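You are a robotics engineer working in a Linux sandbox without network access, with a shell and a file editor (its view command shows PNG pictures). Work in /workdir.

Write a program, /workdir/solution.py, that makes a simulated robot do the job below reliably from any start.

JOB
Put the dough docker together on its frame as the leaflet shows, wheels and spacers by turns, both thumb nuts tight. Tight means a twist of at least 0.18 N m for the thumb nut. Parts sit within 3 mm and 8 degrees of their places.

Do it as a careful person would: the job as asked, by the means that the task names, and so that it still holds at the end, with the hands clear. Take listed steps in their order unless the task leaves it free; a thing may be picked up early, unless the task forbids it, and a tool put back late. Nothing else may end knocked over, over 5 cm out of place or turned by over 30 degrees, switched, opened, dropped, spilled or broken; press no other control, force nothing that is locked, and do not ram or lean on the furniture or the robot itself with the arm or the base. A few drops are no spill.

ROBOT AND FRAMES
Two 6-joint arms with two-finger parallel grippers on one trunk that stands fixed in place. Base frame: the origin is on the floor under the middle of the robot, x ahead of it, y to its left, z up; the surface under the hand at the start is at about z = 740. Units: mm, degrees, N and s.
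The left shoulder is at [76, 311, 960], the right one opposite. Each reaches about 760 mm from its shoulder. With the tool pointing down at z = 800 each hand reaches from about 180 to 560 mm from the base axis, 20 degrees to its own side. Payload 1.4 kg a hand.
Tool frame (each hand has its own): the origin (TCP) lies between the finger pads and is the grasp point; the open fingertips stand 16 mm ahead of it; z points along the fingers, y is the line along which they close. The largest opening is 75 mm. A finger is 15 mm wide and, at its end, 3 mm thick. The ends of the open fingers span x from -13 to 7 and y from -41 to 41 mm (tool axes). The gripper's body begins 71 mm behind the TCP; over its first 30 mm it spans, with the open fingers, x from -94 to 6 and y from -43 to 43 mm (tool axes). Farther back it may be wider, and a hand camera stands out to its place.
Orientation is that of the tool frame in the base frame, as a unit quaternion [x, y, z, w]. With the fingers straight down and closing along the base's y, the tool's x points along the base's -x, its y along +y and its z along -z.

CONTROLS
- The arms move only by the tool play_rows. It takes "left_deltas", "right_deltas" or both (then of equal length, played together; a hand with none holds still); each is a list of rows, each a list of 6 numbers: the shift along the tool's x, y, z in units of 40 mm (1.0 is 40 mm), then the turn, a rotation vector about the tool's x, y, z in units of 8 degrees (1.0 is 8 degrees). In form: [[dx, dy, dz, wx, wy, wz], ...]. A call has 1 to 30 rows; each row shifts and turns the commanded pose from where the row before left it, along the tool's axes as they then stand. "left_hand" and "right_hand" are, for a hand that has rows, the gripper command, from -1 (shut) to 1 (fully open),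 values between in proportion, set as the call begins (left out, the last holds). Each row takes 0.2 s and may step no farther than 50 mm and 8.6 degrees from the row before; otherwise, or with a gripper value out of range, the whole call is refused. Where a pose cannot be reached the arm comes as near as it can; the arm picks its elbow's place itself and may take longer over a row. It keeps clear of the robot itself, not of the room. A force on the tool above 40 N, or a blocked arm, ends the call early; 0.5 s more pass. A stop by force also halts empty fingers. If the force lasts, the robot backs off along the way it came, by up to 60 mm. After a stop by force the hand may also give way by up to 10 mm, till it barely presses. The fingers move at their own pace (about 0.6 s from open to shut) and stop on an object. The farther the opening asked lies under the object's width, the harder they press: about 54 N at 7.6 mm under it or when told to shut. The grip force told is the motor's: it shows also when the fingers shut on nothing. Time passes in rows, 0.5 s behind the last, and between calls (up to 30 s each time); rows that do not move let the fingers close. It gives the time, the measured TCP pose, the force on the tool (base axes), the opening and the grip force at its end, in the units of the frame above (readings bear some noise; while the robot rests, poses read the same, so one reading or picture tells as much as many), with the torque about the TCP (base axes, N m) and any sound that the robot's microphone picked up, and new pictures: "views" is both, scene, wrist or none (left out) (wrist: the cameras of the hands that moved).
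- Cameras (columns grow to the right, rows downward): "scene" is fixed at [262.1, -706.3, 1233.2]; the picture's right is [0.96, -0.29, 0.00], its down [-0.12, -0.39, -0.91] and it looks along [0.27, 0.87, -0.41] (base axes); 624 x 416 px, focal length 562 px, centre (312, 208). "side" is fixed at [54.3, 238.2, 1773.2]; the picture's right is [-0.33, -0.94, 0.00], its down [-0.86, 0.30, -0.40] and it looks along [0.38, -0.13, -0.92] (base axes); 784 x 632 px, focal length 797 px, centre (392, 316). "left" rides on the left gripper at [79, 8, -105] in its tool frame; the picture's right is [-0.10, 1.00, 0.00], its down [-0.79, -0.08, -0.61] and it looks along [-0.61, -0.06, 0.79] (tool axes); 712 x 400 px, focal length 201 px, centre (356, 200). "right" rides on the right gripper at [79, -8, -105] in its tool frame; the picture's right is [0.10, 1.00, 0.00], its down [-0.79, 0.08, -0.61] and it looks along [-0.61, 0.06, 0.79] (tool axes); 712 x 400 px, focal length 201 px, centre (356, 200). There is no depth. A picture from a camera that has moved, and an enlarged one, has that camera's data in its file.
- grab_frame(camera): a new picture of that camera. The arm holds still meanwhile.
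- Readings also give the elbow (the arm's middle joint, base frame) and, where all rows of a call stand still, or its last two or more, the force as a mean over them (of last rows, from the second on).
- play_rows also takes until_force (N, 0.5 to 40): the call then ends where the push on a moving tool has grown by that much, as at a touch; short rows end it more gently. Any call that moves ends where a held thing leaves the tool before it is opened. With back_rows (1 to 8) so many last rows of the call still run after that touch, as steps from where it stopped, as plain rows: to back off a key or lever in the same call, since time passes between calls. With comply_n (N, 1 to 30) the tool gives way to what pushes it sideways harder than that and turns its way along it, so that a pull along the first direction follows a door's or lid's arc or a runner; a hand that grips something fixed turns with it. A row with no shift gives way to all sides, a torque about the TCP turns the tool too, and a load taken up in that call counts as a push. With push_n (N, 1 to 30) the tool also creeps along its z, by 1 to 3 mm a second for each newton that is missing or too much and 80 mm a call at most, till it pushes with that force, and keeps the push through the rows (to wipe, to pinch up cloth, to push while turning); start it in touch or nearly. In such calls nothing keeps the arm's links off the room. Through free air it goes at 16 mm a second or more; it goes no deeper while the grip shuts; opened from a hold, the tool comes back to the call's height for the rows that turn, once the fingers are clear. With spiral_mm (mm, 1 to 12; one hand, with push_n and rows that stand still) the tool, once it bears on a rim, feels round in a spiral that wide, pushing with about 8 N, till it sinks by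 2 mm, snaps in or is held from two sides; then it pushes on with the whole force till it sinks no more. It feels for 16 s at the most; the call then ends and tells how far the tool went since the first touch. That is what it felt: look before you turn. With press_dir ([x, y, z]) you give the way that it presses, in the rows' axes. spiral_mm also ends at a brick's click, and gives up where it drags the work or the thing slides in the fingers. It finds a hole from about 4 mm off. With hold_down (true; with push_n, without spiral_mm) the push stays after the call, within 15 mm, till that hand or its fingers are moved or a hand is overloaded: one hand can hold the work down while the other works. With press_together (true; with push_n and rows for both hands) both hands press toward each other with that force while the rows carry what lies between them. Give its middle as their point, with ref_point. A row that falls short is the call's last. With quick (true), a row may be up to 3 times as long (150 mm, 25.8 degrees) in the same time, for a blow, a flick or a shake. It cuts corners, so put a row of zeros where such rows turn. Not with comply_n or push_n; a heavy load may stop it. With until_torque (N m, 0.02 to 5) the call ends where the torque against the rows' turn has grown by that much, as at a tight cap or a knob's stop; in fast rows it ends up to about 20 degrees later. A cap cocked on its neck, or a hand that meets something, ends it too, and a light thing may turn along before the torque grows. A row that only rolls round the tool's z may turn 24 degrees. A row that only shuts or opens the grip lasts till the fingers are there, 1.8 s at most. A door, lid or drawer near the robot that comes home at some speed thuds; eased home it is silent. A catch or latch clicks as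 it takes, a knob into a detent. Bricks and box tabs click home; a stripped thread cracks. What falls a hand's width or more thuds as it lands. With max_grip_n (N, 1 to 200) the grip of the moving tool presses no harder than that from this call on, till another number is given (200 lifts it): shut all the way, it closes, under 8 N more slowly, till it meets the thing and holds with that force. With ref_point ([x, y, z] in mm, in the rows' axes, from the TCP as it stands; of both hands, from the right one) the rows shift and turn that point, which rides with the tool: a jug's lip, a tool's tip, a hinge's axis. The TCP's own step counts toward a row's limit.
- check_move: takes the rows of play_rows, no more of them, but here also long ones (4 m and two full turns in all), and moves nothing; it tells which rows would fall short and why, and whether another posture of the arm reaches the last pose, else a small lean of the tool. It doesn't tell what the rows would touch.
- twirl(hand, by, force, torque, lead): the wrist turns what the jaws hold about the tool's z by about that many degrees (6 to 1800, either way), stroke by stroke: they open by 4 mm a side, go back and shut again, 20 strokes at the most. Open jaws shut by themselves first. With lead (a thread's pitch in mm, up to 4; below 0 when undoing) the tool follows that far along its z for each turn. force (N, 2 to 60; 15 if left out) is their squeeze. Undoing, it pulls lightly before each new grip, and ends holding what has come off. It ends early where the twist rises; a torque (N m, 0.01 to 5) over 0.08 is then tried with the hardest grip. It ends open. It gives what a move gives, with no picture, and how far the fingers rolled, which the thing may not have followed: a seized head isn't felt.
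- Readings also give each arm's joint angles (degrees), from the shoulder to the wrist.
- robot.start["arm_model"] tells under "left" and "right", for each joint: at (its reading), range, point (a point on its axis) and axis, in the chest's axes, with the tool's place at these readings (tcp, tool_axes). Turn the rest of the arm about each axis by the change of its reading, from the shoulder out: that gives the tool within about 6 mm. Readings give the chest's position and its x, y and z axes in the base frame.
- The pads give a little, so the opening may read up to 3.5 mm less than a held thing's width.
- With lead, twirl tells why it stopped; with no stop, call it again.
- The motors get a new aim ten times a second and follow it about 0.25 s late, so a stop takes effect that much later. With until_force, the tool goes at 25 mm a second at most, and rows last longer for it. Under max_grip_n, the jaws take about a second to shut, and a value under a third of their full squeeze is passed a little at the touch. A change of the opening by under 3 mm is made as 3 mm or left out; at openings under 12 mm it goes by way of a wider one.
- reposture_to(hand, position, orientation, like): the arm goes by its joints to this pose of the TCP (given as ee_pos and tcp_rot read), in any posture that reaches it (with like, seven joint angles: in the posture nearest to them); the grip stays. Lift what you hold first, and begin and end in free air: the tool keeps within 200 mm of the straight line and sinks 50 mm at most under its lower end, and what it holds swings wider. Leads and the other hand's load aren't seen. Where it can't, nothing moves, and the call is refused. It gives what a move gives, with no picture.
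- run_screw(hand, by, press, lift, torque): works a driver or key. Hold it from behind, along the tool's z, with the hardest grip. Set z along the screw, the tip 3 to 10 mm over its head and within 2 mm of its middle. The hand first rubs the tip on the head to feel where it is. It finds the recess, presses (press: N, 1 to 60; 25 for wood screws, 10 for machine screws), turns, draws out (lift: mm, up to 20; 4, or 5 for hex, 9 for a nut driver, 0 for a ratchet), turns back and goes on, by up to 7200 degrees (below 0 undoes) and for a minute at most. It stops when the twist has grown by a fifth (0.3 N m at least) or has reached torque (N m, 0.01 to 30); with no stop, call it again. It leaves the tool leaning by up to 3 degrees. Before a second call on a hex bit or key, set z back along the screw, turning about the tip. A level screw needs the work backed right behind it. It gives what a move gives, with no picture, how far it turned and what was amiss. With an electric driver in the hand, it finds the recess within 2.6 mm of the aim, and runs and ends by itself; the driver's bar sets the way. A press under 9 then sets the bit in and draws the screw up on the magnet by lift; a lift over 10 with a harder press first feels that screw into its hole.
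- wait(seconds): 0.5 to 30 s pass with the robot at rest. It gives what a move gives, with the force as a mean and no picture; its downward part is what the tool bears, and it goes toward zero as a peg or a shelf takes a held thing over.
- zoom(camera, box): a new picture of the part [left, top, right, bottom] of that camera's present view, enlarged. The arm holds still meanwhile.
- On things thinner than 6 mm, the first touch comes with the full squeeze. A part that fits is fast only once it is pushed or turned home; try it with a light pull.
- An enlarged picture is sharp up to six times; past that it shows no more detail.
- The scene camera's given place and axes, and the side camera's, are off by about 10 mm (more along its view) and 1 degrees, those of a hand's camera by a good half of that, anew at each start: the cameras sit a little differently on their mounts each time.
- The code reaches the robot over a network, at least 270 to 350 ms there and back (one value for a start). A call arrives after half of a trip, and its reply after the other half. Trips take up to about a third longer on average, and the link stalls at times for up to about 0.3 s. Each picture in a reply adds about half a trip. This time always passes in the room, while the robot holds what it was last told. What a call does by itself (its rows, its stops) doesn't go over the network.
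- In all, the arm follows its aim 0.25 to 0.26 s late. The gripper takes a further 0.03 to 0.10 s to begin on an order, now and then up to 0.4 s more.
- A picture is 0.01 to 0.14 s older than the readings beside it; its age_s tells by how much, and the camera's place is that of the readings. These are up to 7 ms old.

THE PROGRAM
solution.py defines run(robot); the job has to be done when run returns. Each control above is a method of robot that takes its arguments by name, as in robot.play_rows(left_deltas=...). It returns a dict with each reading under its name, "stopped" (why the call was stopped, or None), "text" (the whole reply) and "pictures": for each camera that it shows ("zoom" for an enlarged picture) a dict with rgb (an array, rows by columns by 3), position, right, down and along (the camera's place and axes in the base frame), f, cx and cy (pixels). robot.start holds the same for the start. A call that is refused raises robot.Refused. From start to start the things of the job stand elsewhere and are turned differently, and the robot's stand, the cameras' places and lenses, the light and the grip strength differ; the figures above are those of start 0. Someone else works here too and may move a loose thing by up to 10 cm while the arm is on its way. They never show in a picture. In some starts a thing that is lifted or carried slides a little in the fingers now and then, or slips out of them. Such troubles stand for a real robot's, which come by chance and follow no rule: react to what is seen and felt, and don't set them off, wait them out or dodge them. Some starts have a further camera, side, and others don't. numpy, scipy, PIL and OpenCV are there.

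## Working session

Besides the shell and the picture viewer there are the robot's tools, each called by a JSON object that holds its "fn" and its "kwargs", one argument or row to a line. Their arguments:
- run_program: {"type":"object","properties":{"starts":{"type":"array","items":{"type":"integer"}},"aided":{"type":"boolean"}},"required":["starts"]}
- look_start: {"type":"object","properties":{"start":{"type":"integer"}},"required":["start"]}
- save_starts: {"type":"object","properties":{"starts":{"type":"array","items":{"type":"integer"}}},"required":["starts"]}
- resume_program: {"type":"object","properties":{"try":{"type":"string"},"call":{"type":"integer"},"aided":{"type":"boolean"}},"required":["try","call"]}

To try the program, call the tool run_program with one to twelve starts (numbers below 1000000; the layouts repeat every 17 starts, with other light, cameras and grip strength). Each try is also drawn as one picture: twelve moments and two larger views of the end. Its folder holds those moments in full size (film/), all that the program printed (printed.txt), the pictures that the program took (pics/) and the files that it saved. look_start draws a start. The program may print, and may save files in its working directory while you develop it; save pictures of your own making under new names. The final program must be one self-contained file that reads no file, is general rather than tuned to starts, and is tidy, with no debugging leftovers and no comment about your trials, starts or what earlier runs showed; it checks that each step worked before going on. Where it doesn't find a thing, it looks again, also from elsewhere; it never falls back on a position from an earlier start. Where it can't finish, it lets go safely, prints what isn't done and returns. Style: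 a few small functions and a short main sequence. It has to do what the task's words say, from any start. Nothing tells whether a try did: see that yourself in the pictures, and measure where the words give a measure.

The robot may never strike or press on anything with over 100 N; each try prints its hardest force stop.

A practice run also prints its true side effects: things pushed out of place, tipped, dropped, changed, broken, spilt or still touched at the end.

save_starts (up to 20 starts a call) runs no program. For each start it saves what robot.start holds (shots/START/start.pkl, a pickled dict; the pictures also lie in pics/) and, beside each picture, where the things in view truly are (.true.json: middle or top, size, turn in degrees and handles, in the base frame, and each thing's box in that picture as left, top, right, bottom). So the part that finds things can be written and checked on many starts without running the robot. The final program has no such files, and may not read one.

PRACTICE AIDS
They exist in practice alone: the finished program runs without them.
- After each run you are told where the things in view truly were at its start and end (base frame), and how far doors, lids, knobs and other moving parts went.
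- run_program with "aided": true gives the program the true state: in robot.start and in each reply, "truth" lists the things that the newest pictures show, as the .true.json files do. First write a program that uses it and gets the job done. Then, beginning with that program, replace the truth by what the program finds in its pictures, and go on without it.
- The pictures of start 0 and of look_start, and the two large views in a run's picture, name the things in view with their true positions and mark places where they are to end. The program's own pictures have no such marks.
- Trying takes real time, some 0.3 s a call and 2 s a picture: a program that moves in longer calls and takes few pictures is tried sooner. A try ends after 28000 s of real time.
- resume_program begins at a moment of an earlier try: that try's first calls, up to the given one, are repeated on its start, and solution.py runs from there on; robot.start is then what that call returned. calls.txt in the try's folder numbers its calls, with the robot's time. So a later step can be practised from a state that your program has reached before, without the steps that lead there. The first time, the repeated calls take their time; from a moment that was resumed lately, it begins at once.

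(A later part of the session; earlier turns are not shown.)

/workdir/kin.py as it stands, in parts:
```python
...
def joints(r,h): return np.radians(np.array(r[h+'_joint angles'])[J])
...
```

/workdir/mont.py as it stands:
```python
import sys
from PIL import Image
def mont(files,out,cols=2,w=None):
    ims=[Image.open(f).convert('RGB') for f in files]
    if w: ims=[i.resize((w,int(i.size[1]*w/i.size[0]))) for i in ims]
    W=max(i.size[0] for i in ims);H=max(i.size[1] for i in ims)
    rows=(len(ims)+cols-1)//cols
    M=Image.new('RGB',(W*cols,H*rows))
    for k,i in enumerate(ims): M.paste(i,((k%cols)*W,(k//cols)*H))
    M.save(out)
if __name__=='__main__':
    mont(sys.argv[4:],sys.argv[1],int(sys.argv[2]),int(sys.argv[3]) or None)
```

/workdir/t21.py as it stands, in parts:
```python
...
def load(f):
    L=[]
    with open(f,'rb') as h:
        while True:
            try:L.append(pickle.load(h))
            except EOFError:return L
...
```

```bash
cd /workdir && ls runs | tail -15 && cat stat.sh && tail -n 60 runs/027_start14/log.txt | cut -c1-220
```

```text
022_start6
023_start14
024_start14
025_start6
026_start6
027_start1
027_start12
027_start14
027_start15
027_start2
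027_start3
027_start4
027_start6
027_start7
027_start8
#!/bin/bash
# per part: sightings, pecks, shoulder tries
for f in runs/$1/log.txt; do echo -n "$(basename $(dirname $f)): "; awk '/^plan/{a=$3} /descent cost/{g=$5;h=$7;s=0;p=0;l=0;m=0} /  sight/{s++} /  peck/{p++} /  lower 1[0-9] /{l++} /  lower (2[0-9]|[3-9][0-9])[ .]/{if($3>0)m++} /TROUBLE/{printf "[T %s %s %s %s] ",$3,$4,$5,$6} /SEATED/{printf "%s%s g%d h%d s%d p%d l%d m%d | ",substr($2,1,2),a,g,h,s,p,l,m} END{print ""}' $f; done
  neighbour board 0.98 [ 1.24 -1.51 -0.85]
  approach [-1.95  4.46  2.48] 1.78 cost 0.72
  measure thumb nut 0.59 [ 1.31 -0.03 -1.7 ] [0.47 2.46 1.01]
  at hold [-0.22  0.26  0.52]
  width 26.50
  measure thumb nut 0.98 [ 4.37  1.78 -1.44] [ 0.33 -0.76 -1.73]
  descent cost 0.86 gap 1 heading -44.60
  measure thumb nut 0.96 [-0.36 -0.48  0.36] [ 0.2  -0.01  0.17]
  sight 0.90 [-1.44 -1.8   0.77] [-0.   -0.18 -0.13] error [ 1.28  1.33 14.94] miss [-0.26 -0.46 -0.05] ('true', [0.0, -24.0, 79.0], 'tilts', 0, 0, 'yaws', -3.0, -91.0)
  sight 0.87 [-1.68 -1.77  0.92] [ 0.03 -0.09 -0.29] error [ 1.49  1.31 14.79] miss [-0.27 -0.46 -0.05] ('true', [0.0, -24.0, 79.0], 'tilts', 0, 0, 'yaws', -3.0, -91.0)
  measure thumb nut 0.97 [-0.55  0.07  0.67] [ 0.09  0.07 -0.19]
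  sight 0.84 [-2.33 -2.12  0.98] [-0.01 -0.07 -0.32] error [0.02 0.47 2.94] miss [-0.37 -0.17 -0.98] ('true', [-1.0, -25.0, 68.0], 'tilts', 0, 0, 'yaws', -4.0, -91.0)
  peck [ 0.64 -0.38 -3.95]
  measure thumb nut 0.96 [-0.16 -0.02  0.2 ] [ 0.05 -0.07  0.  ]
  sight 0.88 [-2.18 -2.2   0.72] [-0.03  0.01 -0.37] error [ 0.35 -0.32 -3.52] miss [ 0.16 -0.9   0.75] ('true', [-1.0, -26.0, 61.0], 'tilts', 0, 0, 'yaws', -4.0, -91.0)
  sight 0.86 [-2.23 -2.24  0.35] [-0.04  0.11 -0.42] miss [-0.28 -0.8  -0.22] ('true', [-1.0, -26.0, 59.0], 'tilts', 0, 0, 'yaws', -4.0, -91.0)
  measure thumb nut 0.93 [ 0.24 -0.51 -0.32] [-0.11 -0.13 -0.05]
  found [ 0.23 -0.51  9.18] 0.18
SEATED thumb nut t 638.40
CHECKPOINT latched9 call 437 time 638.40
  sweep left 17
  sweep right 17
  sight 0.91 [ 2.66 -7.    2.36] [ 0.34 -0.3  -0.36] miss [ 1.63 -0.07  2.84] ('true', [-1.0, -26.0, 59.0], 'tilts', 0, 0, 'yaws', -4.0, -91.0)
  sight 0.76 [ 2.64 -6.94  2.46] [ 0.29 -0.29 -0.35] miss [ 1.63 -0.07  2.85] ('true', [-1.0, -26.0, 59.0], 'tilts', 0, 0, 'yaws', -4.0, -91.0)
  sight 0.72 [ 1.42 -8.23  2.33] [ 0.33 -0.29 -0.36] miss [-2.27  0.7  -5.97] ('true', [-1.0, -26.0, 59.0], 'tilts', 0, 0, 'yaws', -3.0, -91.0)
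  measure thumb nut 0.97 [0.86 0.75 0.32] [-0.36 -0.04  0.53]
  found [0.88 0.74 9.49] 0.36
  stroke 0 depth 5.01
   turned 16 27.00 [10.76 -4.3  16.34] [0.0, 0.06, 0.05] [2.4, -2.4, 2.1]
   turned 16 26.50 [ 3.88  4.67 -3.73] [-0.05, -0.13, 0.12] [-3.0, 2.0, -1.2]
   turned 16 24.20 [ 3.69 -1.21  8.74] [-0.07, -0.11, 0.12] [-4.9, 3.0, 2.4]
   turned 16 0.00 [-8.93  9.55 -6.87] [0.03, -0.02, 0.04] [-4.6, 2.4, 0.2]
TROUBLE the fingers slipped off the thumb nut
  sweep left 17
  sweep right 17
  sight 0.62 [ 1.32 -3.8   2.07] [-0.06 -0.05 -0.05] miss [ -7.45   7.7  -13.03] ('true', [52.0, 37.0, -6.0], 'tilts', 95, 95, 'yaws', -35.0, -30.0)
  sight 0.43 [ 1.02 -3.79  2.44] [-0.04 -0.05 -0.05] miss [ -7.35   7.7  -12.92] ('true', [52.0, 37.0, -6.0], 'tilts', 95, 95, 'yaws', -35.0, -30.0)
  sight 0.27 [ 0.96 -3.83  2.88] [-0.02 -0.05 -0.05] miss [-0.41 -0.51  0.81] ('true', [52.0, 37.0, -6.0], 'tilts', 95, 95, 'yaws', -35.0, -30.0)
  measure thumb nut 0.42 [ 0.92 -3.66  0.46] [ 0.57  1.51 27.64]
TROUBLE the thumb nut is not where it should be
  sweep left 17
  sweep right 17
  sight 0.53 [ 2.79 -6.84  0.96] [0.93 0.62 0.2 ] miss [ 0.93 -1.13  4.98] ('true', [52.0, 37.0, -6.0], 'tilts', 95, 95, 'yaws', -35.0, -30.0)
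TROUBLE the frame is not to be seen in its nest
  sweep left 17
  sweep right 17
  sight 0.51 [ 2.1  -5.57 -0.92] [ 0.49 -0.37  0.22] miss [0.7  0.21 1.54] ('true', [52.0, 37.0, -6.0], 'tilts', 95, 95, 'yaws', -35.0, -30.0)
TROUBLE the frame is not to be seen in its nest
  sweep left 17
  sweep right 17
  sight 0.50 [ 3.64 -5.53 -1.03] [0.6  0.57 0.14] miss [-0.35  0.32  3.41] ('true', [52.0, 37.0, -6.0], 'tilts', 95, 95, 'yaws', -35.0, -30.0)
TROUBLE the frame is not to be seen in its nest
  sweep left 17
  sweep right 17
  sight 0.53 [ 3.12 -7.58  2.58] [0.38 0.41 0.16] miss [ 1.37 -1.08  7.42] ('true', [52.0, 37.0, -6.0], 'tilts', 95, 95, 'yaws', -35.0, -30.0)
TROUBLE the frame is not to be seen in its nest
  sweep left 17
  sweep right 17
  sight 0.50 [ 3.1  -5.37 -2.05] [ 0.31 -0.11  0.11] miss [ 0.77 -1.42  0.98] ('true', [52.0, 37.0, -6.0], 'tilts', 95, 95, 'yaws', -35.0, -30.0)
TROUBLE the frame is not to be seen in its nest
```

```bash
cd /workdir && ls runs/027_start14 | grep -v '^v[0-9]' && cat > jl.py <<'EOF'
import pickle,sys,numpy as np
np.set_printoptions(precision=1,suppress=True,linewidth=220)
f=open(f'runs/{sys.argv[1]}/joints.pkl','rb');R=[]
while True:
    try:R.append(pickle.load(f))
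    except EOFError:break
a,b=int(sys.argv[2]),int(sys.argv[3])
for r in R:
    if a<=r['n']<=b:
        print(r['n'],r['side'][0],r['who'][:2],len(r['aims'])-1,'tgt',np.degrees(r['target']),'err',np.degrees(r['read']-r['target']),'sag',r['sag'][:3],np.degrees(r['sag'][3:]),'miss',r['miss'])
EOF
python3 jl.py 027_start14 425 470; sed -n 438,465p runs/027_start14/calls.txt | cut -c1-200
```

```text
calls.txt
cp_latched9.pkl
cp_step0.pkl
cp_step1.pkl
cp_step2.pkl
cp_step3.pkl
cp_step4.pkl
cp_step5.pkl
cp_step6.pkl
cp_step7.pkl
cp_step8.pkl
cp_survey.pkl
film
film.png
joints.pkl
log.txt
pics
printed.txt
solution.py
427 l ['move', 'go'] 1 tgt [39.7 44.7 65.2 29.6 82.  -7.5] err [-0.3  0.4 -0.9  0.7 -0.2 -0.3] sag [ 0.4 -2.3 -0.3] [-0.1 -0.3 -0.3] miss [2.1 1.1 0.2]
428 l ['move', 'go'] 3 tgt [39.7 45.  66.5 28.  82.  -7.5] err [-0.   0.2  0.1 -0.1 -0.2 -0.3] sag [ 0.4 -2.3 -0.3] [-0.1 -0.3 -0.3] miss [ 0.1 -0.1 -1.6]
431 l ['move', 'push'] 6 tgt [39.7 45.4 67.7 26.4 82.  -7.5] err [ 0.   0.1 -0.2  0.  -0.1 -0.3] sag [ 0.3 -2.2  0.2] [-0.1 -0.3 -0.2] miss [ 0.3 -0.9  0.6]
437 l ['move', 'leave'] 3 tgt [39.7 44.4 62.5 32.6 82.  -7.5] err [-0.   0.2 -0.2  0.  -0.2 -0.3] sag [ 0.3 -2.2  0.2] [-0.1 -0.3 -0.2] miss [ 0.3 -0.7 -0.8]
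438 l ['move', 'travel'] 13 tgt [ 48.   66.3  25.   65.1 123.6  53. ] err [-0.2 -0.1 -1.  -0.5  0.  -0. ] sag [ 0.3 -2.   0.5] [-0.1 -0.3 -0.1] miss [ 4.6 -2.5  7.2]
442 l ['move', 'tighten'] 4 tgt [ 48.4  68.2  25.   61.5 124.   52.9] err [-0.  -0.  -1.   0.8  1.1  0. ] sag [-3.4 -0.  -4.3] [ 0.7  0.5 -0.2] miss [1.8 2.4 5.9]
443 l ['move', 'settle'] 1 tgt [ 48.4  68.2  25.   61.6 124.   52.9] err [ 0.1  0.8 -0.3  0.5 -0.1 -0.1] sag [-4.8 -1.9 -9.1] [ 0.3  1.2 -0.6] miss [-2.2  0.4 -6.1]
447 l ['turn', 'stroke'] 17 tgt [ 33.3  67.3  26.4  60.4  48.7 -58.8] err [-0.3 -1.4  0.2 -2.7 -0.4  0.1] sag [-3.  -2.2 -4.3] [-0.3  0.7 -0.4] miss [10.8 -4.3 16.3]
448 l ['stroke', 'tighten'] 19 tgt [ 48.6  68.7  25.   62.1 124.   53.1] err [ 0.  -2.2  3.9 -3.4 -0.9 -0.1] sag [-3.  -2.2 -4.3] [-0.3  0.7 -0.4] miss [ 0.5 -5.1  2.7]
450 l ['turn', 'stroke'] 17 tgt [ 33.3  67.3  26.6  60.2  48.7 -58.8] err [-0.4 -2.1  5.  -3.4  0.8  0.1] sag [-3.4  1.8 -6.4] [0.5 1.1 0. ] miss [ 3.9  4.7 -3.7]
451 l ['stroke', 'tighten'] 19 tgt [ 48.6  68.6  25.   62.  124.   53.1] err [-0.1 -0.6  0.  -1.   0.1  0.7] sag [-3.4  1.8 -6.4] [0.5 1.1 0. ] miss [ 4.  -2.7  6.9]
453 l ['turn', 'stroke'] 17 tgt [ 33.3  67.2  26.8  60.1  48.7 -58.8] err [-0.2 -1.3  1.1 -1.2 -0.6 -1.3] sag [ -6.7   4.  -11.2] [ 1.3  1.9 -0.5] miss [ 3.7 -1.2  8.7]
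454 l ['stroke', 'tighten'] 19 tgt [ 48.6  68.5  25.   61.8 124.   53.1] err [-0.1 -3.7  3.1 -4.6  1.5 -0.5] sag [ -6.7   4.  -11.2] [ 1.3  1.9 -0.5] miss [11.6 -4.8 26.8]
456 l ['turn', 'stroke'] 17 tgt [ 33.3  67.1  27.   59.9  48.7 -58.8] err [-0.3 -2.2  5.4 -0.1 -0.2 -1.4] sag [-11.5   7.8 -16. ] [ 2.1  2.7 -0.8] miss [-8.9  9.5 -6.9]
458 l ['move', 'recover'] 4 tgt [ 33.1  61.4  27.9  65.   48.6 -59.1] err [-0.3 -2.   5.5  0.5 -0.1 -1.2] sag [-11.5   7.8 -16. ] [ 2.1  2.7 -0.8] miss [-11.7  11.1 -10.6]
459 l ['move', 'travel'] 27 tgt [ 48.   66.4  25.   65.3 123.6  53. ] err [-0.1 -1.6  5.3 -1.1 -0.7 -0.4] sag [ -6.7   3.  -11.2] [ 1.3  1.9 -0.4] miss [ -7.3   7.4 -12.5]
462 l ['move', 'tighten'] 3 tgt [ 48.2  65.4  29.8  59.  123.6  53.2] err [-0.   3.7 -6.5  4.7 -0.4  0.4] sag [-1.9 -1.8 -6.4] [ 0.5  1.1 -0. ] miss [-2.5  1.1 -6.1]
463 l ['move', 'settle'] 1 tgt [ 48.2  65.5  29.8  59.1 123.6  53.2] err [-0.1  2.2 -4.6  3.  -0.3  0.2] sag [ 0.2 -2.6 -1.6] [-0.2  0.3 -0.2] miss [ 0.3  0.2 -0.2]
467 l ['move', 'recover'] 4 tgt [ 48.4  59.9  30.2  64.5 123.7  53.5] err [-0.2  1.2 -1.9  1.  -0.5 -0. ] sag [ 0.1 -2.7 -1.6] [-0.3  0.1 -0.2] miss [ 0.7 -0.4 -2.4]
468 l ['move', 'travel'] 4 tgt [ 48.   66.4  25.   65.3 123.6  53. ] err [-0.1 -0.6 -0.3 -1.  -0.3 -0.2] sag [-0.3 -2.5 -0.3] [-0.2 -0.2 -0.2] miss [ 4.  -3.7  8.5]
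438 642.4 s play_rows
439 642.8 s zoom
440 643.3 s zoom
441 643.9 s zoom
442 645.8 s play_rows
443 646.9 s play_rows
444 647.3 s zoom
445 647.9 s zoom
446 650.4 s play_rows
447 656.4 s play_rows
448 661.3 s play_rows
449 663.3 s play_rows
450 668.0 s play_rows
451 672.9 s play_rows
452 674.9 s play_rows
453 679.8 s play_rows
454 684.6 s play_rows
455 686.7 s play_rows
456 691.0 s play_rows
457 692.8 s play_rows
458 694.5 s play_rows
459 701.0 s play_rows
460 701.4 s zoom
461 702.0 s zoom
462 703.7 s play_rows
463 704.8 s play_rows
464 705.1 s zoom
465 705.7 s zoom
```

```bash
cd /workdir && cat > jl2.py <<'EOF'
import pickle,sys,glob,numpy as np
np.set_printoptions(precision=1,suppress=True,linewidth=220)
R=[]
for p in glob.glob('runs/02[17]_*/joints.pkl')+glob.glob('runs/01[89]_*/joints.pkl'):
    f=open(p,'rb')
    while True:
        try:r=pickle.load(f);r['run']=p;R.append(r)
        except EOFError:break
print(len(R))
el=np.array([np.degrees(r['target'][2]) for r in R]);m=np.array([np.linalg.norm(r['miss']) for r in R])
e=np.array([np.degrees(r['read']-r['target']) for r in R])
for a,b in zip([0,25.1,27,30,33,36,40,45,50,60,80],[25.1,27,30,33,36,40,45,50,60,80,200]):
    k=(el>=a)&(el<b)
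    if k.any():print(a,b,k.sum(),'miss pct',np.percentile(m[k],[50,80,95,100]),'elbow err',np.percentile(abs(e[k,2]),[50,80,95,100]))
import collections
k=np.where(el<34)[0]
print(collections.Counter((R[i]['run'].split('/')[1],tuple(R[i]['who'][:2])) for i in k))
EOF
python3 jl2.py; python3 - <<'EOF'
import pickle
s=pickle.load(open('/workdir/shots/0/start.pkl','rb'))
print(s['arm_model']['left'])
EOF
```

```text
4752
0 25.1 17 miss pct [ 8.5 38.1 62.1 65.5] elbow err [1.7 3.8 5.5 6.3]
25.1 27 15 miss pct [ 2.2  7.5 12.7 20. ] elbow err [ 2.3  4.5  7.  10.9]
27 30 40 miss pct [ 3.7  6.5 17.5 23.5] elbow err [1.6 3.9 5.7 8.1]
30 33 32 miss pct [ 2.2  3.3  8.9 29.5] elbow err [1.1 2.4 4.5 8.1]
33 36 18 miss pct [2.4 4.3 6.5 8.1] elbow err [1.2 1.6 2.3 2.5]
36 40 55 miss pct [3.3 5.8 7.4 9.4] elbow err [0.9 1.3 2.  3.2]
40 45 87 miss pct [2.5 4.9 8.7 9.8] elbow err [0.7 1.2 1.9 3. ]
45 50 269 miss pct [ 2.1  3.6  5.9 19.2] elbow err [0.5 1.  1.6 2.5]
50 60 460 miss pct [ 2.5  4.7  8.5 15.9] elbow err [0.5 0.9 1.4 2.4]
60 80 1227 miss pct [ 1.9  3.1  4.4 24.6] elbow err [0.3 0.6 1.  2.6]
80 200 2532 miss pct [ 1.8  3.   4.6 20.6] elbow err [0.2 0.5 0.7 3.2]
Counter({('019_start8', ('move', 'go')): 32, ('027_start14', ('move', 'travel')): 7, ('027_start14', ('move', 'recover')): 7, ('027_start8', ('move', 'go')): 7, ('027_start7', ('move', 'recover')): 7, ('027_start3', ('move', 'recover')): 5, ('027_start1', ('move', 'recover')): 5, ('027_start14', ('turn', 'stroke')): 4, ('027_start12', ('move', 'take')): 4, ('027_start7', ('move', 'take')): 4, ('019_start6', ('move', 'take')): 4, ('027_start14', ('stroke', 'tighten')): 3, ('027_start14', ('move', 'tighten')): 2, ('027_start14', ('move', 'settle')): 2, ('027_start7', ('move', 'settle')): 2, ('019_start8', ('move', 'push')):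 2, ('027_start12', ('move', 'travel')): 1, ('027_start4', ('move', 'recover')): 1, ('027_start8', ('move', 'travel')): 1, ('027_start8', ('move', 'leave')): 1, ('027_start7', ('move', 'travel')): 1, ('027_start1', ('move', 'travel')): 1, ('019_start8', ('move', 'travel')): 1, ('019_start8', ('move', 'put_on')): 1})
{'at': [-34.97, 4.84, 0.0, 96.32, 78.1, 90.58, -34.86], 'range': [[-148.0, 173.0], [-88.0, 118.0], [0.0, 0.0], [2.0, 175.0], [-88.0, 88.0], [2.0, 178.0], [-118.0, 118.0]], 'point': [[60.0, 300.0, -40.9], [76.4, 311.4, 0.0], [76.4, 311.4, 0.0], [94.7, 324.2, 263.1], [301.1, 468.6, 274.5], [334.3, 491.8, 201.1], [302.1, 469.7, 165.2]], 'axis': [[0.0, 0.0, -1.0], [-0.5731, 0.8195, 0.0], [0.0, 0.0, 0.0], [-0.5731, 0.8195, 0.0], [-0.5731, 0.8195, 0.0], [0.8194, 0.5731, 0.013], [-0.0048, -0.0158, 0.9999]], 'slides': [False, False, False, False, False, False, False], 'tcp': [258.7, 471.7, 34.0], 'tool_axes': [[-1.0, -0.0019, -0.0048], [-0.002, 0.9999, 0.0158], [0.0048, 0.0158, -0.9999]]}
```

```bash
cd /workdir && grep -n "SEATED wheel" runs/027_start4/log.txt | tail -1; awk '/CHECKPOINT step6/{f=1} f' runs/027_start4/log.txt | cut -c1-200 | head -90
```

```text
230:SEATED wheel t 481.20
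CHECKPOINT step6 call 346 time 481.20
plan ha@550,355 l c2.0 t13 h21 t 481.20
  identify handle [550.32 355.16] 0.86 [544.88 353.87 757.48]
  neighbour board 0.66 [-6.55  0.76 -4.8 ]
  neighbour side plate 0.00 [ 2.96 10.07 -1.77]
  approach [-5.45 -1.29 -5.38] 5.67 cost inf
plan ha@544,353 l c2.4 t17 h21 t 490.00
  identify handle [544.88 353.87] 0.95 [543.7  353.28 758.11]
  neighbour board 0.61 [-3.85 -0.89 -2.35]
  neighbour side plate 0.10 [6.13 4.99 0.47]
  approach [-1.18 -0.59 -6.37] 0.16 cost 0.78
  measure handle 0.98 [ 0.   -0.06 -0.61] [ 0.13  0.26 -0.  ]
  at hold [-1.34  0.24 -2.14]
  width 21.90
  measure handle 0.29 [-3.16 -1.94 -2.37] [-0.71  0.12  1.8 ]
TROUBLE the handle is not where it should be
plan ha@545,353 l c5.4 t17 h21 t 513.10
  identify handle [545.09 353.18] 0.61 [543.87 361.97 759.06]
  neighbour board 0.63 [-1.02 -0.08 -1.1 ]
  neighbour side plate 0.00 [ 5.28  6.39 -0.65]
  approach [-1.23  8.79 -4.37] 6.21 cost 0.70
  measure handle 0.61 [-0.18 -0.61 -1.95] [-0.1  -0.33  0.35]
  at hold [-0.87 -0.5  -0.96]
  width 21.90
  measure handle 0.35 [-0.76  0.08 -1.78] [0.15 0.25 2.7 ]
TROUBLE the handle is not where it should be
plan ha@545,361 l c5.9 t34 h-71 ->335,-2 y0 T89 t 532.60
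  identify handle [545.38 361.6 ] 0.91 [544.23 367.11 754.16]
  neighbour board 0.89 [ 8.35  1.5  -5.88]
  neighbour side plate 0.97 [-3.95  0.15 -5.32]
  approach [ -1.15   5.51 -11.88] 2.89 cost 0.76
  measure handle 0.94 [-0.81  0.05 -1.7 ] [0.9  0.08 0.09]
  at hold [ 0.25 -2.12  1.43]
  width 17.70
  measure handle 0.99 [-0.33  0.86  0.65] [-0.61 -0.13 -0.16]
  measure handle 0.97 [ 0.69 -0.15  0.41] [0.07 0.1  0.08]
plan ha@335,11 l c2.1 t16 h41 t 573.40
  identify handle [335.4   11.81] 0.84 [338.44  15.65 751.15]
  approach [ 3.04  3.84 -0.45] 2.17 cost 1.02
  measure handle 0.89 [-2.13 -2.29  0.2 ] [ 0.52 -0.29 -0.03]
  at hold [-0.38 -1.17  0.29]
  width 21.90
  measure handle 0.99 [-0.11 -0.47  0.62] [-1.38 -0.69 -0.26]
  descent cost 0.87 gap 1.00 heading -103.53
  measure handle 0.95 [ 0.18  0.4  -0.11] [ 0.74  0.91 -0.15]
  sight 0.68 [-8.11 -0.41 -3.49] [-1.71 -0.61  0.18] error [ 7.23  0.23 11.97] miss [-0.82 -0.06 -7.66] ('true', [5.0, -80.0, 110.0], 'tilts', 179, 0, 'yaws', -90.0, -91.0)
  sight 0.60 [-7.68 -0.6  -4.39] [-1.77 -0.7   0.17] error [ 6.83  0.38 12.88] miss [-0.82 -0.06 -7.65] ('true', [5.0, -80.0, 110.0], 'tilts', 179, 0, 'yaws', -90.0, -91.0)
  measure handle 0.96 [-0.03 -0.33  0.89] [-0.08  0.09 -0.02]
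  sight 0.69 [-8.49 -1.25 -4.7 ] [-1.83 -0.8   0.14] error [ 1.44 -0.66  4.85] miss [ 0.48 -1.02  0.94] ('true', [-1.0, -80.0, 104.0], 'tilts', 178, 0, 'yaws', -90.0, -91.0)
  measure handle 0.95 [-0.08  0.15  0.43] [ 0.2   0.07 -0.05]
  sight 0.59 [-9.3  -0.97 -5.62] [-1.79 -0.79  0.15] error [ 1.04 -2.84  6.18] miss [ 0.26 -2.15  1.82] ('true', [-2.0, -82.0, 105.0], 'tilts', 178, 0, 'yaws', -90.0, -91.0)
  measure handle 0.95 [-0.26 -0.07  0.42] [-0.01 -0.01  0.01]
  sight 0.58 [-8.35 -0.03 -5.29] [-1.78 -0.76  0.14] error [-0.22 -1.54  3.33] miss [ 0.7  -0.44 -0.04] ('true', [-3.0, -81.0, 102.0], 'tilts', 178, 0, 'yaws', -90.0, -91.0)
  measure handle 0.95 [0.1  0.07 0.34] [ 0.07  0.05 -0.07]
  sight 0.60 [-7.08  1.14 -5.54] [-1.74 -0.68  0.08] error [-0.78 -1.11  3.54] miss [ 0.28  0.21 -0.49] ('true', [-4.0, -80.0, 102.0], 'tilts', 178, 0, 'yaws', -90.0, -91.0)
  measure handle 0.95 [ 0.24  0.13 -0.87] [ 0.05 -0.05 -0.02]
  sight 0.60 [-7.07  0.88 -5.64] [-1.73 -0.68  0.07] error [0.43 0.07 3.02] miss [ 0.23 -0.12 -0.92] ('true', [-2.0, -79.0, 101.0], 'tilts', 178, 0, 'yaws', -90.0, -91.0)
  peck [-0.08  0.17 -4.31]
  measure handle 0.95 [0.35 0.06 0.58] [ 0.1   0.08 -0.04]
  sight 0.58 [-6.62  0.88 -5.24] [-1.78 -0.78  0.13] error [-0.11  0.16 -4.13] miss [ 0.84 -0.23  0.87] ('true', [-2.0, -79.0, 94.0], 'tilts', 179, 0, 'yaws', -90.0, -91.0)
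  lower 13 0 [  0.09  -0.42 -11.49] [  0.54   0.46 -17.3 ] [-0.4, 1.1, -0.1]
  lower 19 0 [  0.54   0.46 -17.3 ] [  0.39   0.25 -23.11] [-1.5, 1.4, -0.6]
  down 37.01 [  0.32   0.19 -37.43] [-1.8, 1.1, -0.1]
  down 50.91 [  0.14   0.47 -50.84] [-1.4, 1.4, 0.2]
  down 64.81 [ -0.3    0.63 -63.95] [-1.2, 2.8, 0.3]
  down 78.70 [  0.78   0.35 -66.63] [-3.1, 3.4, 2.8]
  sight 0.47 [-6.93  1.24 -5.78] [-1.78 -0.8   0.11] miss [0.42 0.15 6.63] ('true', [1.0, -80.0, 23.0], 'tilts', 179, 0, 'yaws', -90.0, -90.0)
  measure handle 0.57 [0.15 0.41 5.5 ] [-0.87  0.74 -2.99]
  sight 0.31 [-7.15  1.61 -5.48] [-1.79 -0.77  0.13] miss [0.51 0.14 6.63] ('true', [1.0, -80.0, 23.0], 'tilts', 179, 0, 'yaws', -90.0, -90.0)
  measure handle 0.51 [-0.12  0.85 -6.71] [-1.76  0.35  0.01]
  sight 0.08 [-5.14  2.37 -3.59] [-1.78 -0.78  0.13] miss [ 1.21  0.61 -4.61] ('true', [-2.0, -81.0, 13.0], 'tilts', 141, 39, 'yaws', -84.0, -90.0)
  measure handle 0.31 [ 0.87  0.99 -0.95] [ 0.53 -0.16 -0.17]
TROUBLE the handle is not to be seen in its place
view left (-25, 250, 1040, 22) ['handle']
  identify handle [ 537.   -139.23] 0.81 [ 545.69 -108.81  763.11]
TROUBLE no handle was found where a hand can take it
TROUBLE no handle was found where a hand can take it
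TROUBLE no handle was found where a hand can take it
TROUBLE no handle was found where a hand can take it
```

```bash
cd /workdir && ls runs/027_start4/v*.jpg | tail -48 | tr '\n' ' '; cat runs/027_start4/printed.txt | tail; python3 jl.py 027_start4 405 440
```

```text
runs/027_start4/v110_m_wheel.jpg runs/027_start4/v111_tips.jpg runs/027_start4/v112_m_wheel.jpg runs/027_start4/v113_tips.jpg runs/027_start4/v114_m_wheel.jpg runs/027_start4/v115_tips.jpg runs/027_start4/v116_m_wheel.jpg runs/027_start4/v117_tips.jpg runs/027_start4/v118_m_wheel.jpg runs/027_start4/v119_tips.jpg runs/027_start4/v120_tips.jpg runs/027_start4/v121_m_wheel.jpg runs/027_start4/v122_id_handl.jpg runs/027_start4/v123_id_handl.jpg runs/027_start4/v124_m_handl.jpg runs/027_start4/v125_m_handl.jpg runs/027_start4/v126_id_handl.jpg runs/027_start4/v127_m_handl.jpg runs/027_start4/v128_m_handl.jpg runs/027_start4/v129_id_handl.jpg runs/027_start4/v130_m_handl.jpg runs/027_start4/v131_m_handl.jpg runs/027_start4/v132_m_handl.jpg runs/027_start4/v133_id_handl.jpg runs/027_start4/v134_m_handl.jpg runs/027_start4/v135_m_handl.jpg runs/027_start4/v136_m_handl.jpg runs/027_start4/v137_tips.jpg runs/027_start4/v138_tips.jpg runs/027_start4/v139_m_handl.jpg runs/027_start4/v140_tips.jpg runs/027_start4/v141_m_handl.jpg runs/027_start4/v142_tips.jpg runs/027_start4/v143_m_handl.jpg runs/027_start4/v144_tips.jpg runs/027_start4/v145_m_handl.jpg runs/027_start4/v146_tips.jpg runs/027_start4/v147_m_handl.jpg runs/027_start4/v148_tips.jpg runs/027_start4/v149_m_handl.jpg runs/027_start4/v150_tips.jpg runs/027_start4/v151_tips.jpg runs/027_start4/v152_m_handl.jpg runs/027_start4/v153_tips.jpg runs/027_start4/v154_m_handl.jpg runs/027_start4/v155_tips.jpg runs/027_start4/v156_m_handl.jpg runs/027_start4/v157_id_handl.jpg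 gave up 7 no handle was found where a hand can take it
668.4 47.319721897
405 l ['move', 'set_down'] 4 tgt [ 49.6  33.4 101.6  22.1  73.5 -39. ] err [-0.9 -0.7  1.2  0.2  0.9 -1.2] sag [ 4.4 11.3 -0.2] [ 1.  -0.5  0.4] miss [ 3.4 11.3 -0.9]
406 l ['move', 'travel'] 25 tgt [ 43.7  41.1  86.9  35.8 101.5  41.6] err [-0.7 -1.5  2.3 -0.9  0.  -0.2] sag [1.7 6.5 0.6] [ 0.2 -0.1  0.3] miss [-0.9  8.5  1.9]
408 l ['move', 'take'] 2 tgt [ 43.6  45.   85.9  34.7 102.7  41.3] err [-0.7  0.1 -0.1 -0.1 -0.2 -0.6] sag [ 2.4  1.7 -0.9] [ 0.2  0.  -0.2] miss [ 3.3  3.6 -0.6]
409 l ['move', 'take'] 3 tgt [ 43.6  46.1  86.4  33.  102.7  41.3] err [-0.1 -0.3 -0.1  0.4  0.2 -0.4] sag [-0.3 -1.2 -0.5] [ 0.2 -0.1 -0.2] miss [1.1 1.6 2.5]
411 l ['move', 'take'] 5 tgt [ 44.2  47.9  86.2  31.9 103.1  41.5] err [ 0.1  0.3 -0.7  0.7 -0.   0.2] sag [-1.  -2.2 -2.1] [ 0.1  0.  -0. ] miss [-0.4 -1.2  0.3]
413 l ['move', 'take'] 3 tgt [ 44.2  44.   84.3  37.7 103.1  41.5] err [0.2 0.3 0.  0.1 0.3 0.1] sag [-0.9 -1.9 -2.1] [ 0.  -0.1 -0.1] miss [-1.5  0.4 -2.1]
415 l ['move', 'travel'] 29 tgt [ 55.3  64.6  74.1 -55.6 129.3 -90. ] err [0.1 0.4 0.2 0.9 0.  0.2] sag [-0.1 -2.1 -1. ] [-0.2 -0.1 -0. ] miss [-1.2 -0.3 -8.3]
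419 l ['move', 'go'] 3 tgt [ 56.   64.7  76.1 -57.9 130.1 -89.3] err [-0.   0.5 -0.7 -0.2 -0.2 -0.3] sag [ 0.9 -1.9  3.8] [-1.  -0.9  0.1] miss [ 0.9 -1.6  0.5]
420 l ['move', 'go'] 3 tgt [ 56.   65.9  75.5 -58.7 130.1 -89.3] err [-0.   0.2 -0.2 -0.3 -0.2 -0. ] sag [ 0.9 -1.9  3.8] [-1.  -0.9  0.1] miss [ 0.4 -0.7 -0.1]
424 l ['move', 'go'] 2 tgt [ 56.1  64.9  75.9 -58.5 130.3 -89.5] err [ 0.1  1.  -0.9  0.4  0.2  0. ] sag [ 0.7 -1.7  3.8] [-1.  -0.8  0.1] miss [ 0.1 -1.8 -5.6]
425 l ['move', 'go'] 3 tgt [ 56.1  66.2  75.4 -59.2 130.3 -89.5] err [ 0.2  0.5 -1.1  0.3  0.4  0. ] sag [ 0.7 -1.7  3.8] [-1.  -0.8  0.1] miss [ 0.3 -2.2  1.4]
428 l ['move', 'go'] 2 tgt [ 56.1  64.8  76.2 -58.5 130.3 -89.4] err [-0.   0.6 -0.3 -0.1 -0.  -0.2] sag [ 0.6 -0.5  3.1] [-0.8 -0.7 -0. ] miss [ 0.3 -0.2 -4.3]
429 l ['move', 'go'] 3 tgt [ 56.1  66.1  75.7 -59.2 130.3 -89.4] err [-0.   0.5 -0.6 -0.2  0.1 -0.1] sag [ 0.6 -0.5  3.1] [-0.8 -0.7 -0. ] miss [ 1.  -0.4 -0.5]
432 l ['move', 'go'] 2 tgt [ 56.   64.7  76.3 -58.4 130.2 -89.4] err [-0.1  0.7 -0.1 -0.3 -0.2 -0. ] sag [ 0.3 -0.4  3.3] [-0.7 -0.7 -0.1] miss [ 0.4  0.2 -5.5]
433 l ['move', 'go'] 3 tgt [ 56.   66.   75.8 -59.2 130.2 -89.4] err [-0.   0.2  0.  -0.5 -0.1 -0.1] sag [ 0.3 -0.4  3.3] [-0.7 -0.7 -0.1] miss [ 0.1  0.1 -0.9]
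436 l ['move', 'go'] 2 tgt [ 55.8  64.6  76.5 -58.4 129.9 -89.3] err [-0.1  0.7 -0.1 -0.4 -0.1 -0.1] sag [ 0.3 -0.5  3.5] [-0.7 -0.6 -0. ] miss [ 0.2  0.4 -5.6]
437 l ['move', 'go'] 3 tgt [ 55.8  65.9  76.  -59.1 129.9 -89.3] err [ 0.   0.2 -0.1 -0.4 -0.  -0.1] sag [ 0.3 -0.5  3.5] [-0.7 -0.6 -0. ] miss [-0.  -0.2 -0. ]
```

View /workdir/runs/027_start4/film.png

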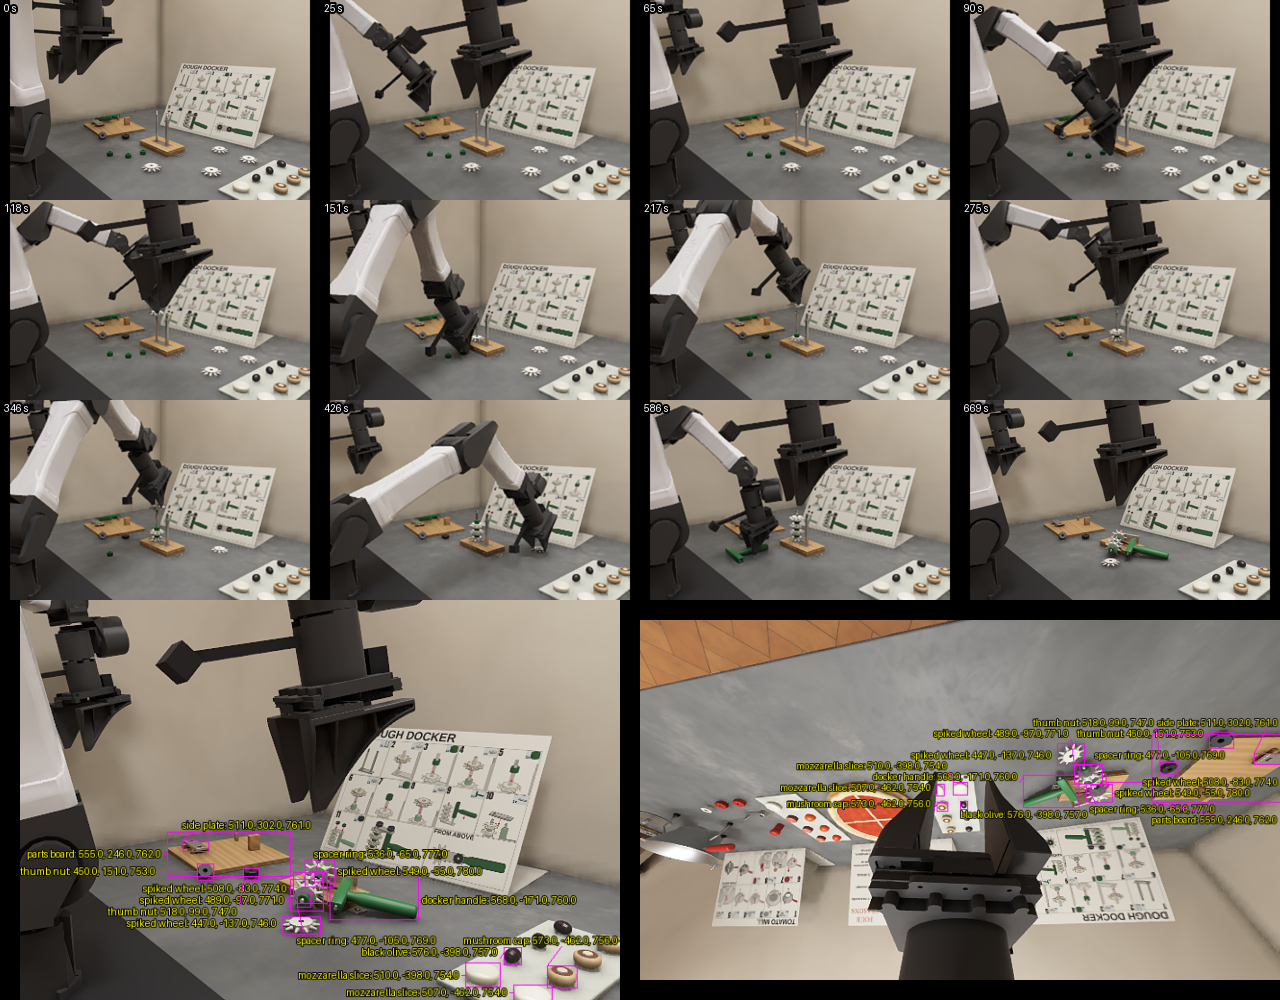

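```bash
cd /workdir && python3 mont.py a.png 3 520 runs/027_start4/v12[3-8]*.jpg runs/027_start4/v137*.jpg runs/027_start4/v15[0-6]*.jpg; python3 jl.py 027_start4 440 470
```

```text
441 l ['move', 'push'] 6 tgt [ 55.8  67.2  75.5 -59.9 130.  -89.3] err [-0.  -0.2 -0.1  0.6 -0.1  0.3] sag [ 0.3 -0.4  3.5] [-0.6 -0.5 -0. ] miss [ 0.5 -0.3  0.2]
444 l ['move', 'go'] 4 tgt [ 55.8  68.5  74.5 -60.4 130.  -89.4] err [ 0.   0.1 -0.3  0.3  0.1  0.2] sag [ 0.3 -0.4  3.5] [-0.6 -0.5 -0. ] miss [ 0.3 -0.4 -0.3]
445 l ['move', 'push'] 5 tgt [ 55.8  69.5  74.1 -60.9 130.  -89.4] err [-0.1  0.  -0.1  0.2  0.   0.2] sag [ 0.3 -0.4  3.5] [-0.6 -0.5 -0. ] miss [ 0.8  0.4 -0.1]
446 l ['move', 'push'] 5 tgt [ 55.8  70.5  73.6 -61.4 130.  -89.3] err [-0.   0.  -0.2  0.3  0.   0.1] sag [ 0.3 -0.4  3.5] [-0.6 -0.5 -0. ] miss [ 0.7 -0.   0.4]
447 l ['move', 'go'] 4 tgt [ 55.8  73.   71.9 -62.3 130.  -89.4] err [-0.  -0.  -0.1  0.5  0.   0.2] sag [ 0.3 -0.4  3.5] [-0.6 -0.5 -0. ] miss [ 0.6  0.1 -0.4]
448 l ['move', 'go'] 4 tgt [ 55.8  75.5  70.2 -63.1 130.  -89.4] err [-0.  -0.2 -0.   0.5  0.2  0.3] sag [ 0.3 -0.4  3.5] [-0.6 -0.5 -0. ] miss [0.5 0.5 0.2]
449 l ['move', 'go'] 4 tgt [ 55.8  78.1  68.3 -63.8 130.  -89.4] err [-0.  -0.4  0.3  0.4  0.2  0.3] sag [ 0.3 -0.4  3.5] [-0.6 -0.5 -0. ] miss [0.  0.7 1. ]
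450 l ['move', 'go'] 4 tgt [ 55.8  80.8  66.1 -64.3 130.  -89.4] err [ 0.  -1.1 -0.  -0.1  1.1 -0.7] sag [ 0.3 -0.4  3.5] [-0.6 -0.5 -0. ] miss [ 0.9  0.9 12.4]
456 l ['move', 'leave'] 5 tgt [ 58.8  76.1  78.8 -72.3 133.  -89.5] err [-0.2  0.2  0.1  0.5 -0.6 -0. ] sag [ 0.3 -0.4  3.5] [-0.6 -0.5 -0. ] miss [ 0.8  0.4 -4.2]
460 l ['move', 'recover'] 4 tgt [ 58.8  67.9  83.8 -69.  133.  -89.5] err [-0.   0.4 -0.3  0.   0.7 -0. ] sag [-0.3 -0.7  6.9] [-1.2 -0.9  0.3] miss [ 0.3  2.  -2.5]
461 l ['move', 'travel'] 25 tgt [ 27.2 -15.3 103.6  64.9  89.8   1.1] err [-0.3 -1.  -1.2  0.6 -0.7 -0.3] sag [-0.6 -2.1  8.6] [-1.3 -0.9 -0.2] miss [-0.3 -0.3  9.5]
464 l ['move', 'recover'] 4 tgt [ 27.2 -12.   90.2  75.1  89.8   1.1] err [-0.4  0.3 -1.3  0.7 -0.7 -0. ] sag [-0.3 -1.8  3.8] [-0.5 -0.1 -0. ] miss [ 0.4 -0.7  4.5]
465 l ['move', 'recover'] 4 tgt [27.2 -6.7 74.  86.  89.8  1.1] err [-0.3 -0.   0.  -0.1 -0.3 -0. ] sag [-0.6 -1.3  0.2] [ 0.1 -0.1 -0.1] miss [0.4 0.3 0.1]
466 l ['move', 'recover'] 4 tgt [27.2  2.1 51.6 86.  89.8  1.1] err [-0.1  0.1 -0.5  0.3 -0.1 -0.2] sag [-0.8 -1.3  0.2] [ 0.2 -0.2 -0.1] miss [-0.3  0.5  0.8]
467 l ['move', 'recover'] 7 tgt [27.1  6.7 25.6 86.  89.8  1.1] err [ 0.4  2.2 -4.4  1.1  0.6  0.2] sag [-0.7 -1.5 -0.1] [ 0.2 -0.2 -0.1] miss [ 3.5 -2.4  4.9]
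468 l ['move', 'travel'] 15 tgt [ -9.8 -10.1 109.9  65.5  89.8   1.1] err [ 0.1 -0.2  0.6  0.   0.3 -0.4] sag [-3.4  0.4 -4. ] [ 0.4  0.6 -0.3] miss [-2.5  0.3 -1.7]
469 r ['move', 'travel'] 1 tgt [-13.2  -8.  108.5  71.9  91.6  -1.4] err [ 0.1 -0.1 -0.1 -0.   0.   0.3] sag [ 2.1 -1.5  4.3] [ 0.1 -0.   0. ] miss [0.5 0.5 0.7]
```

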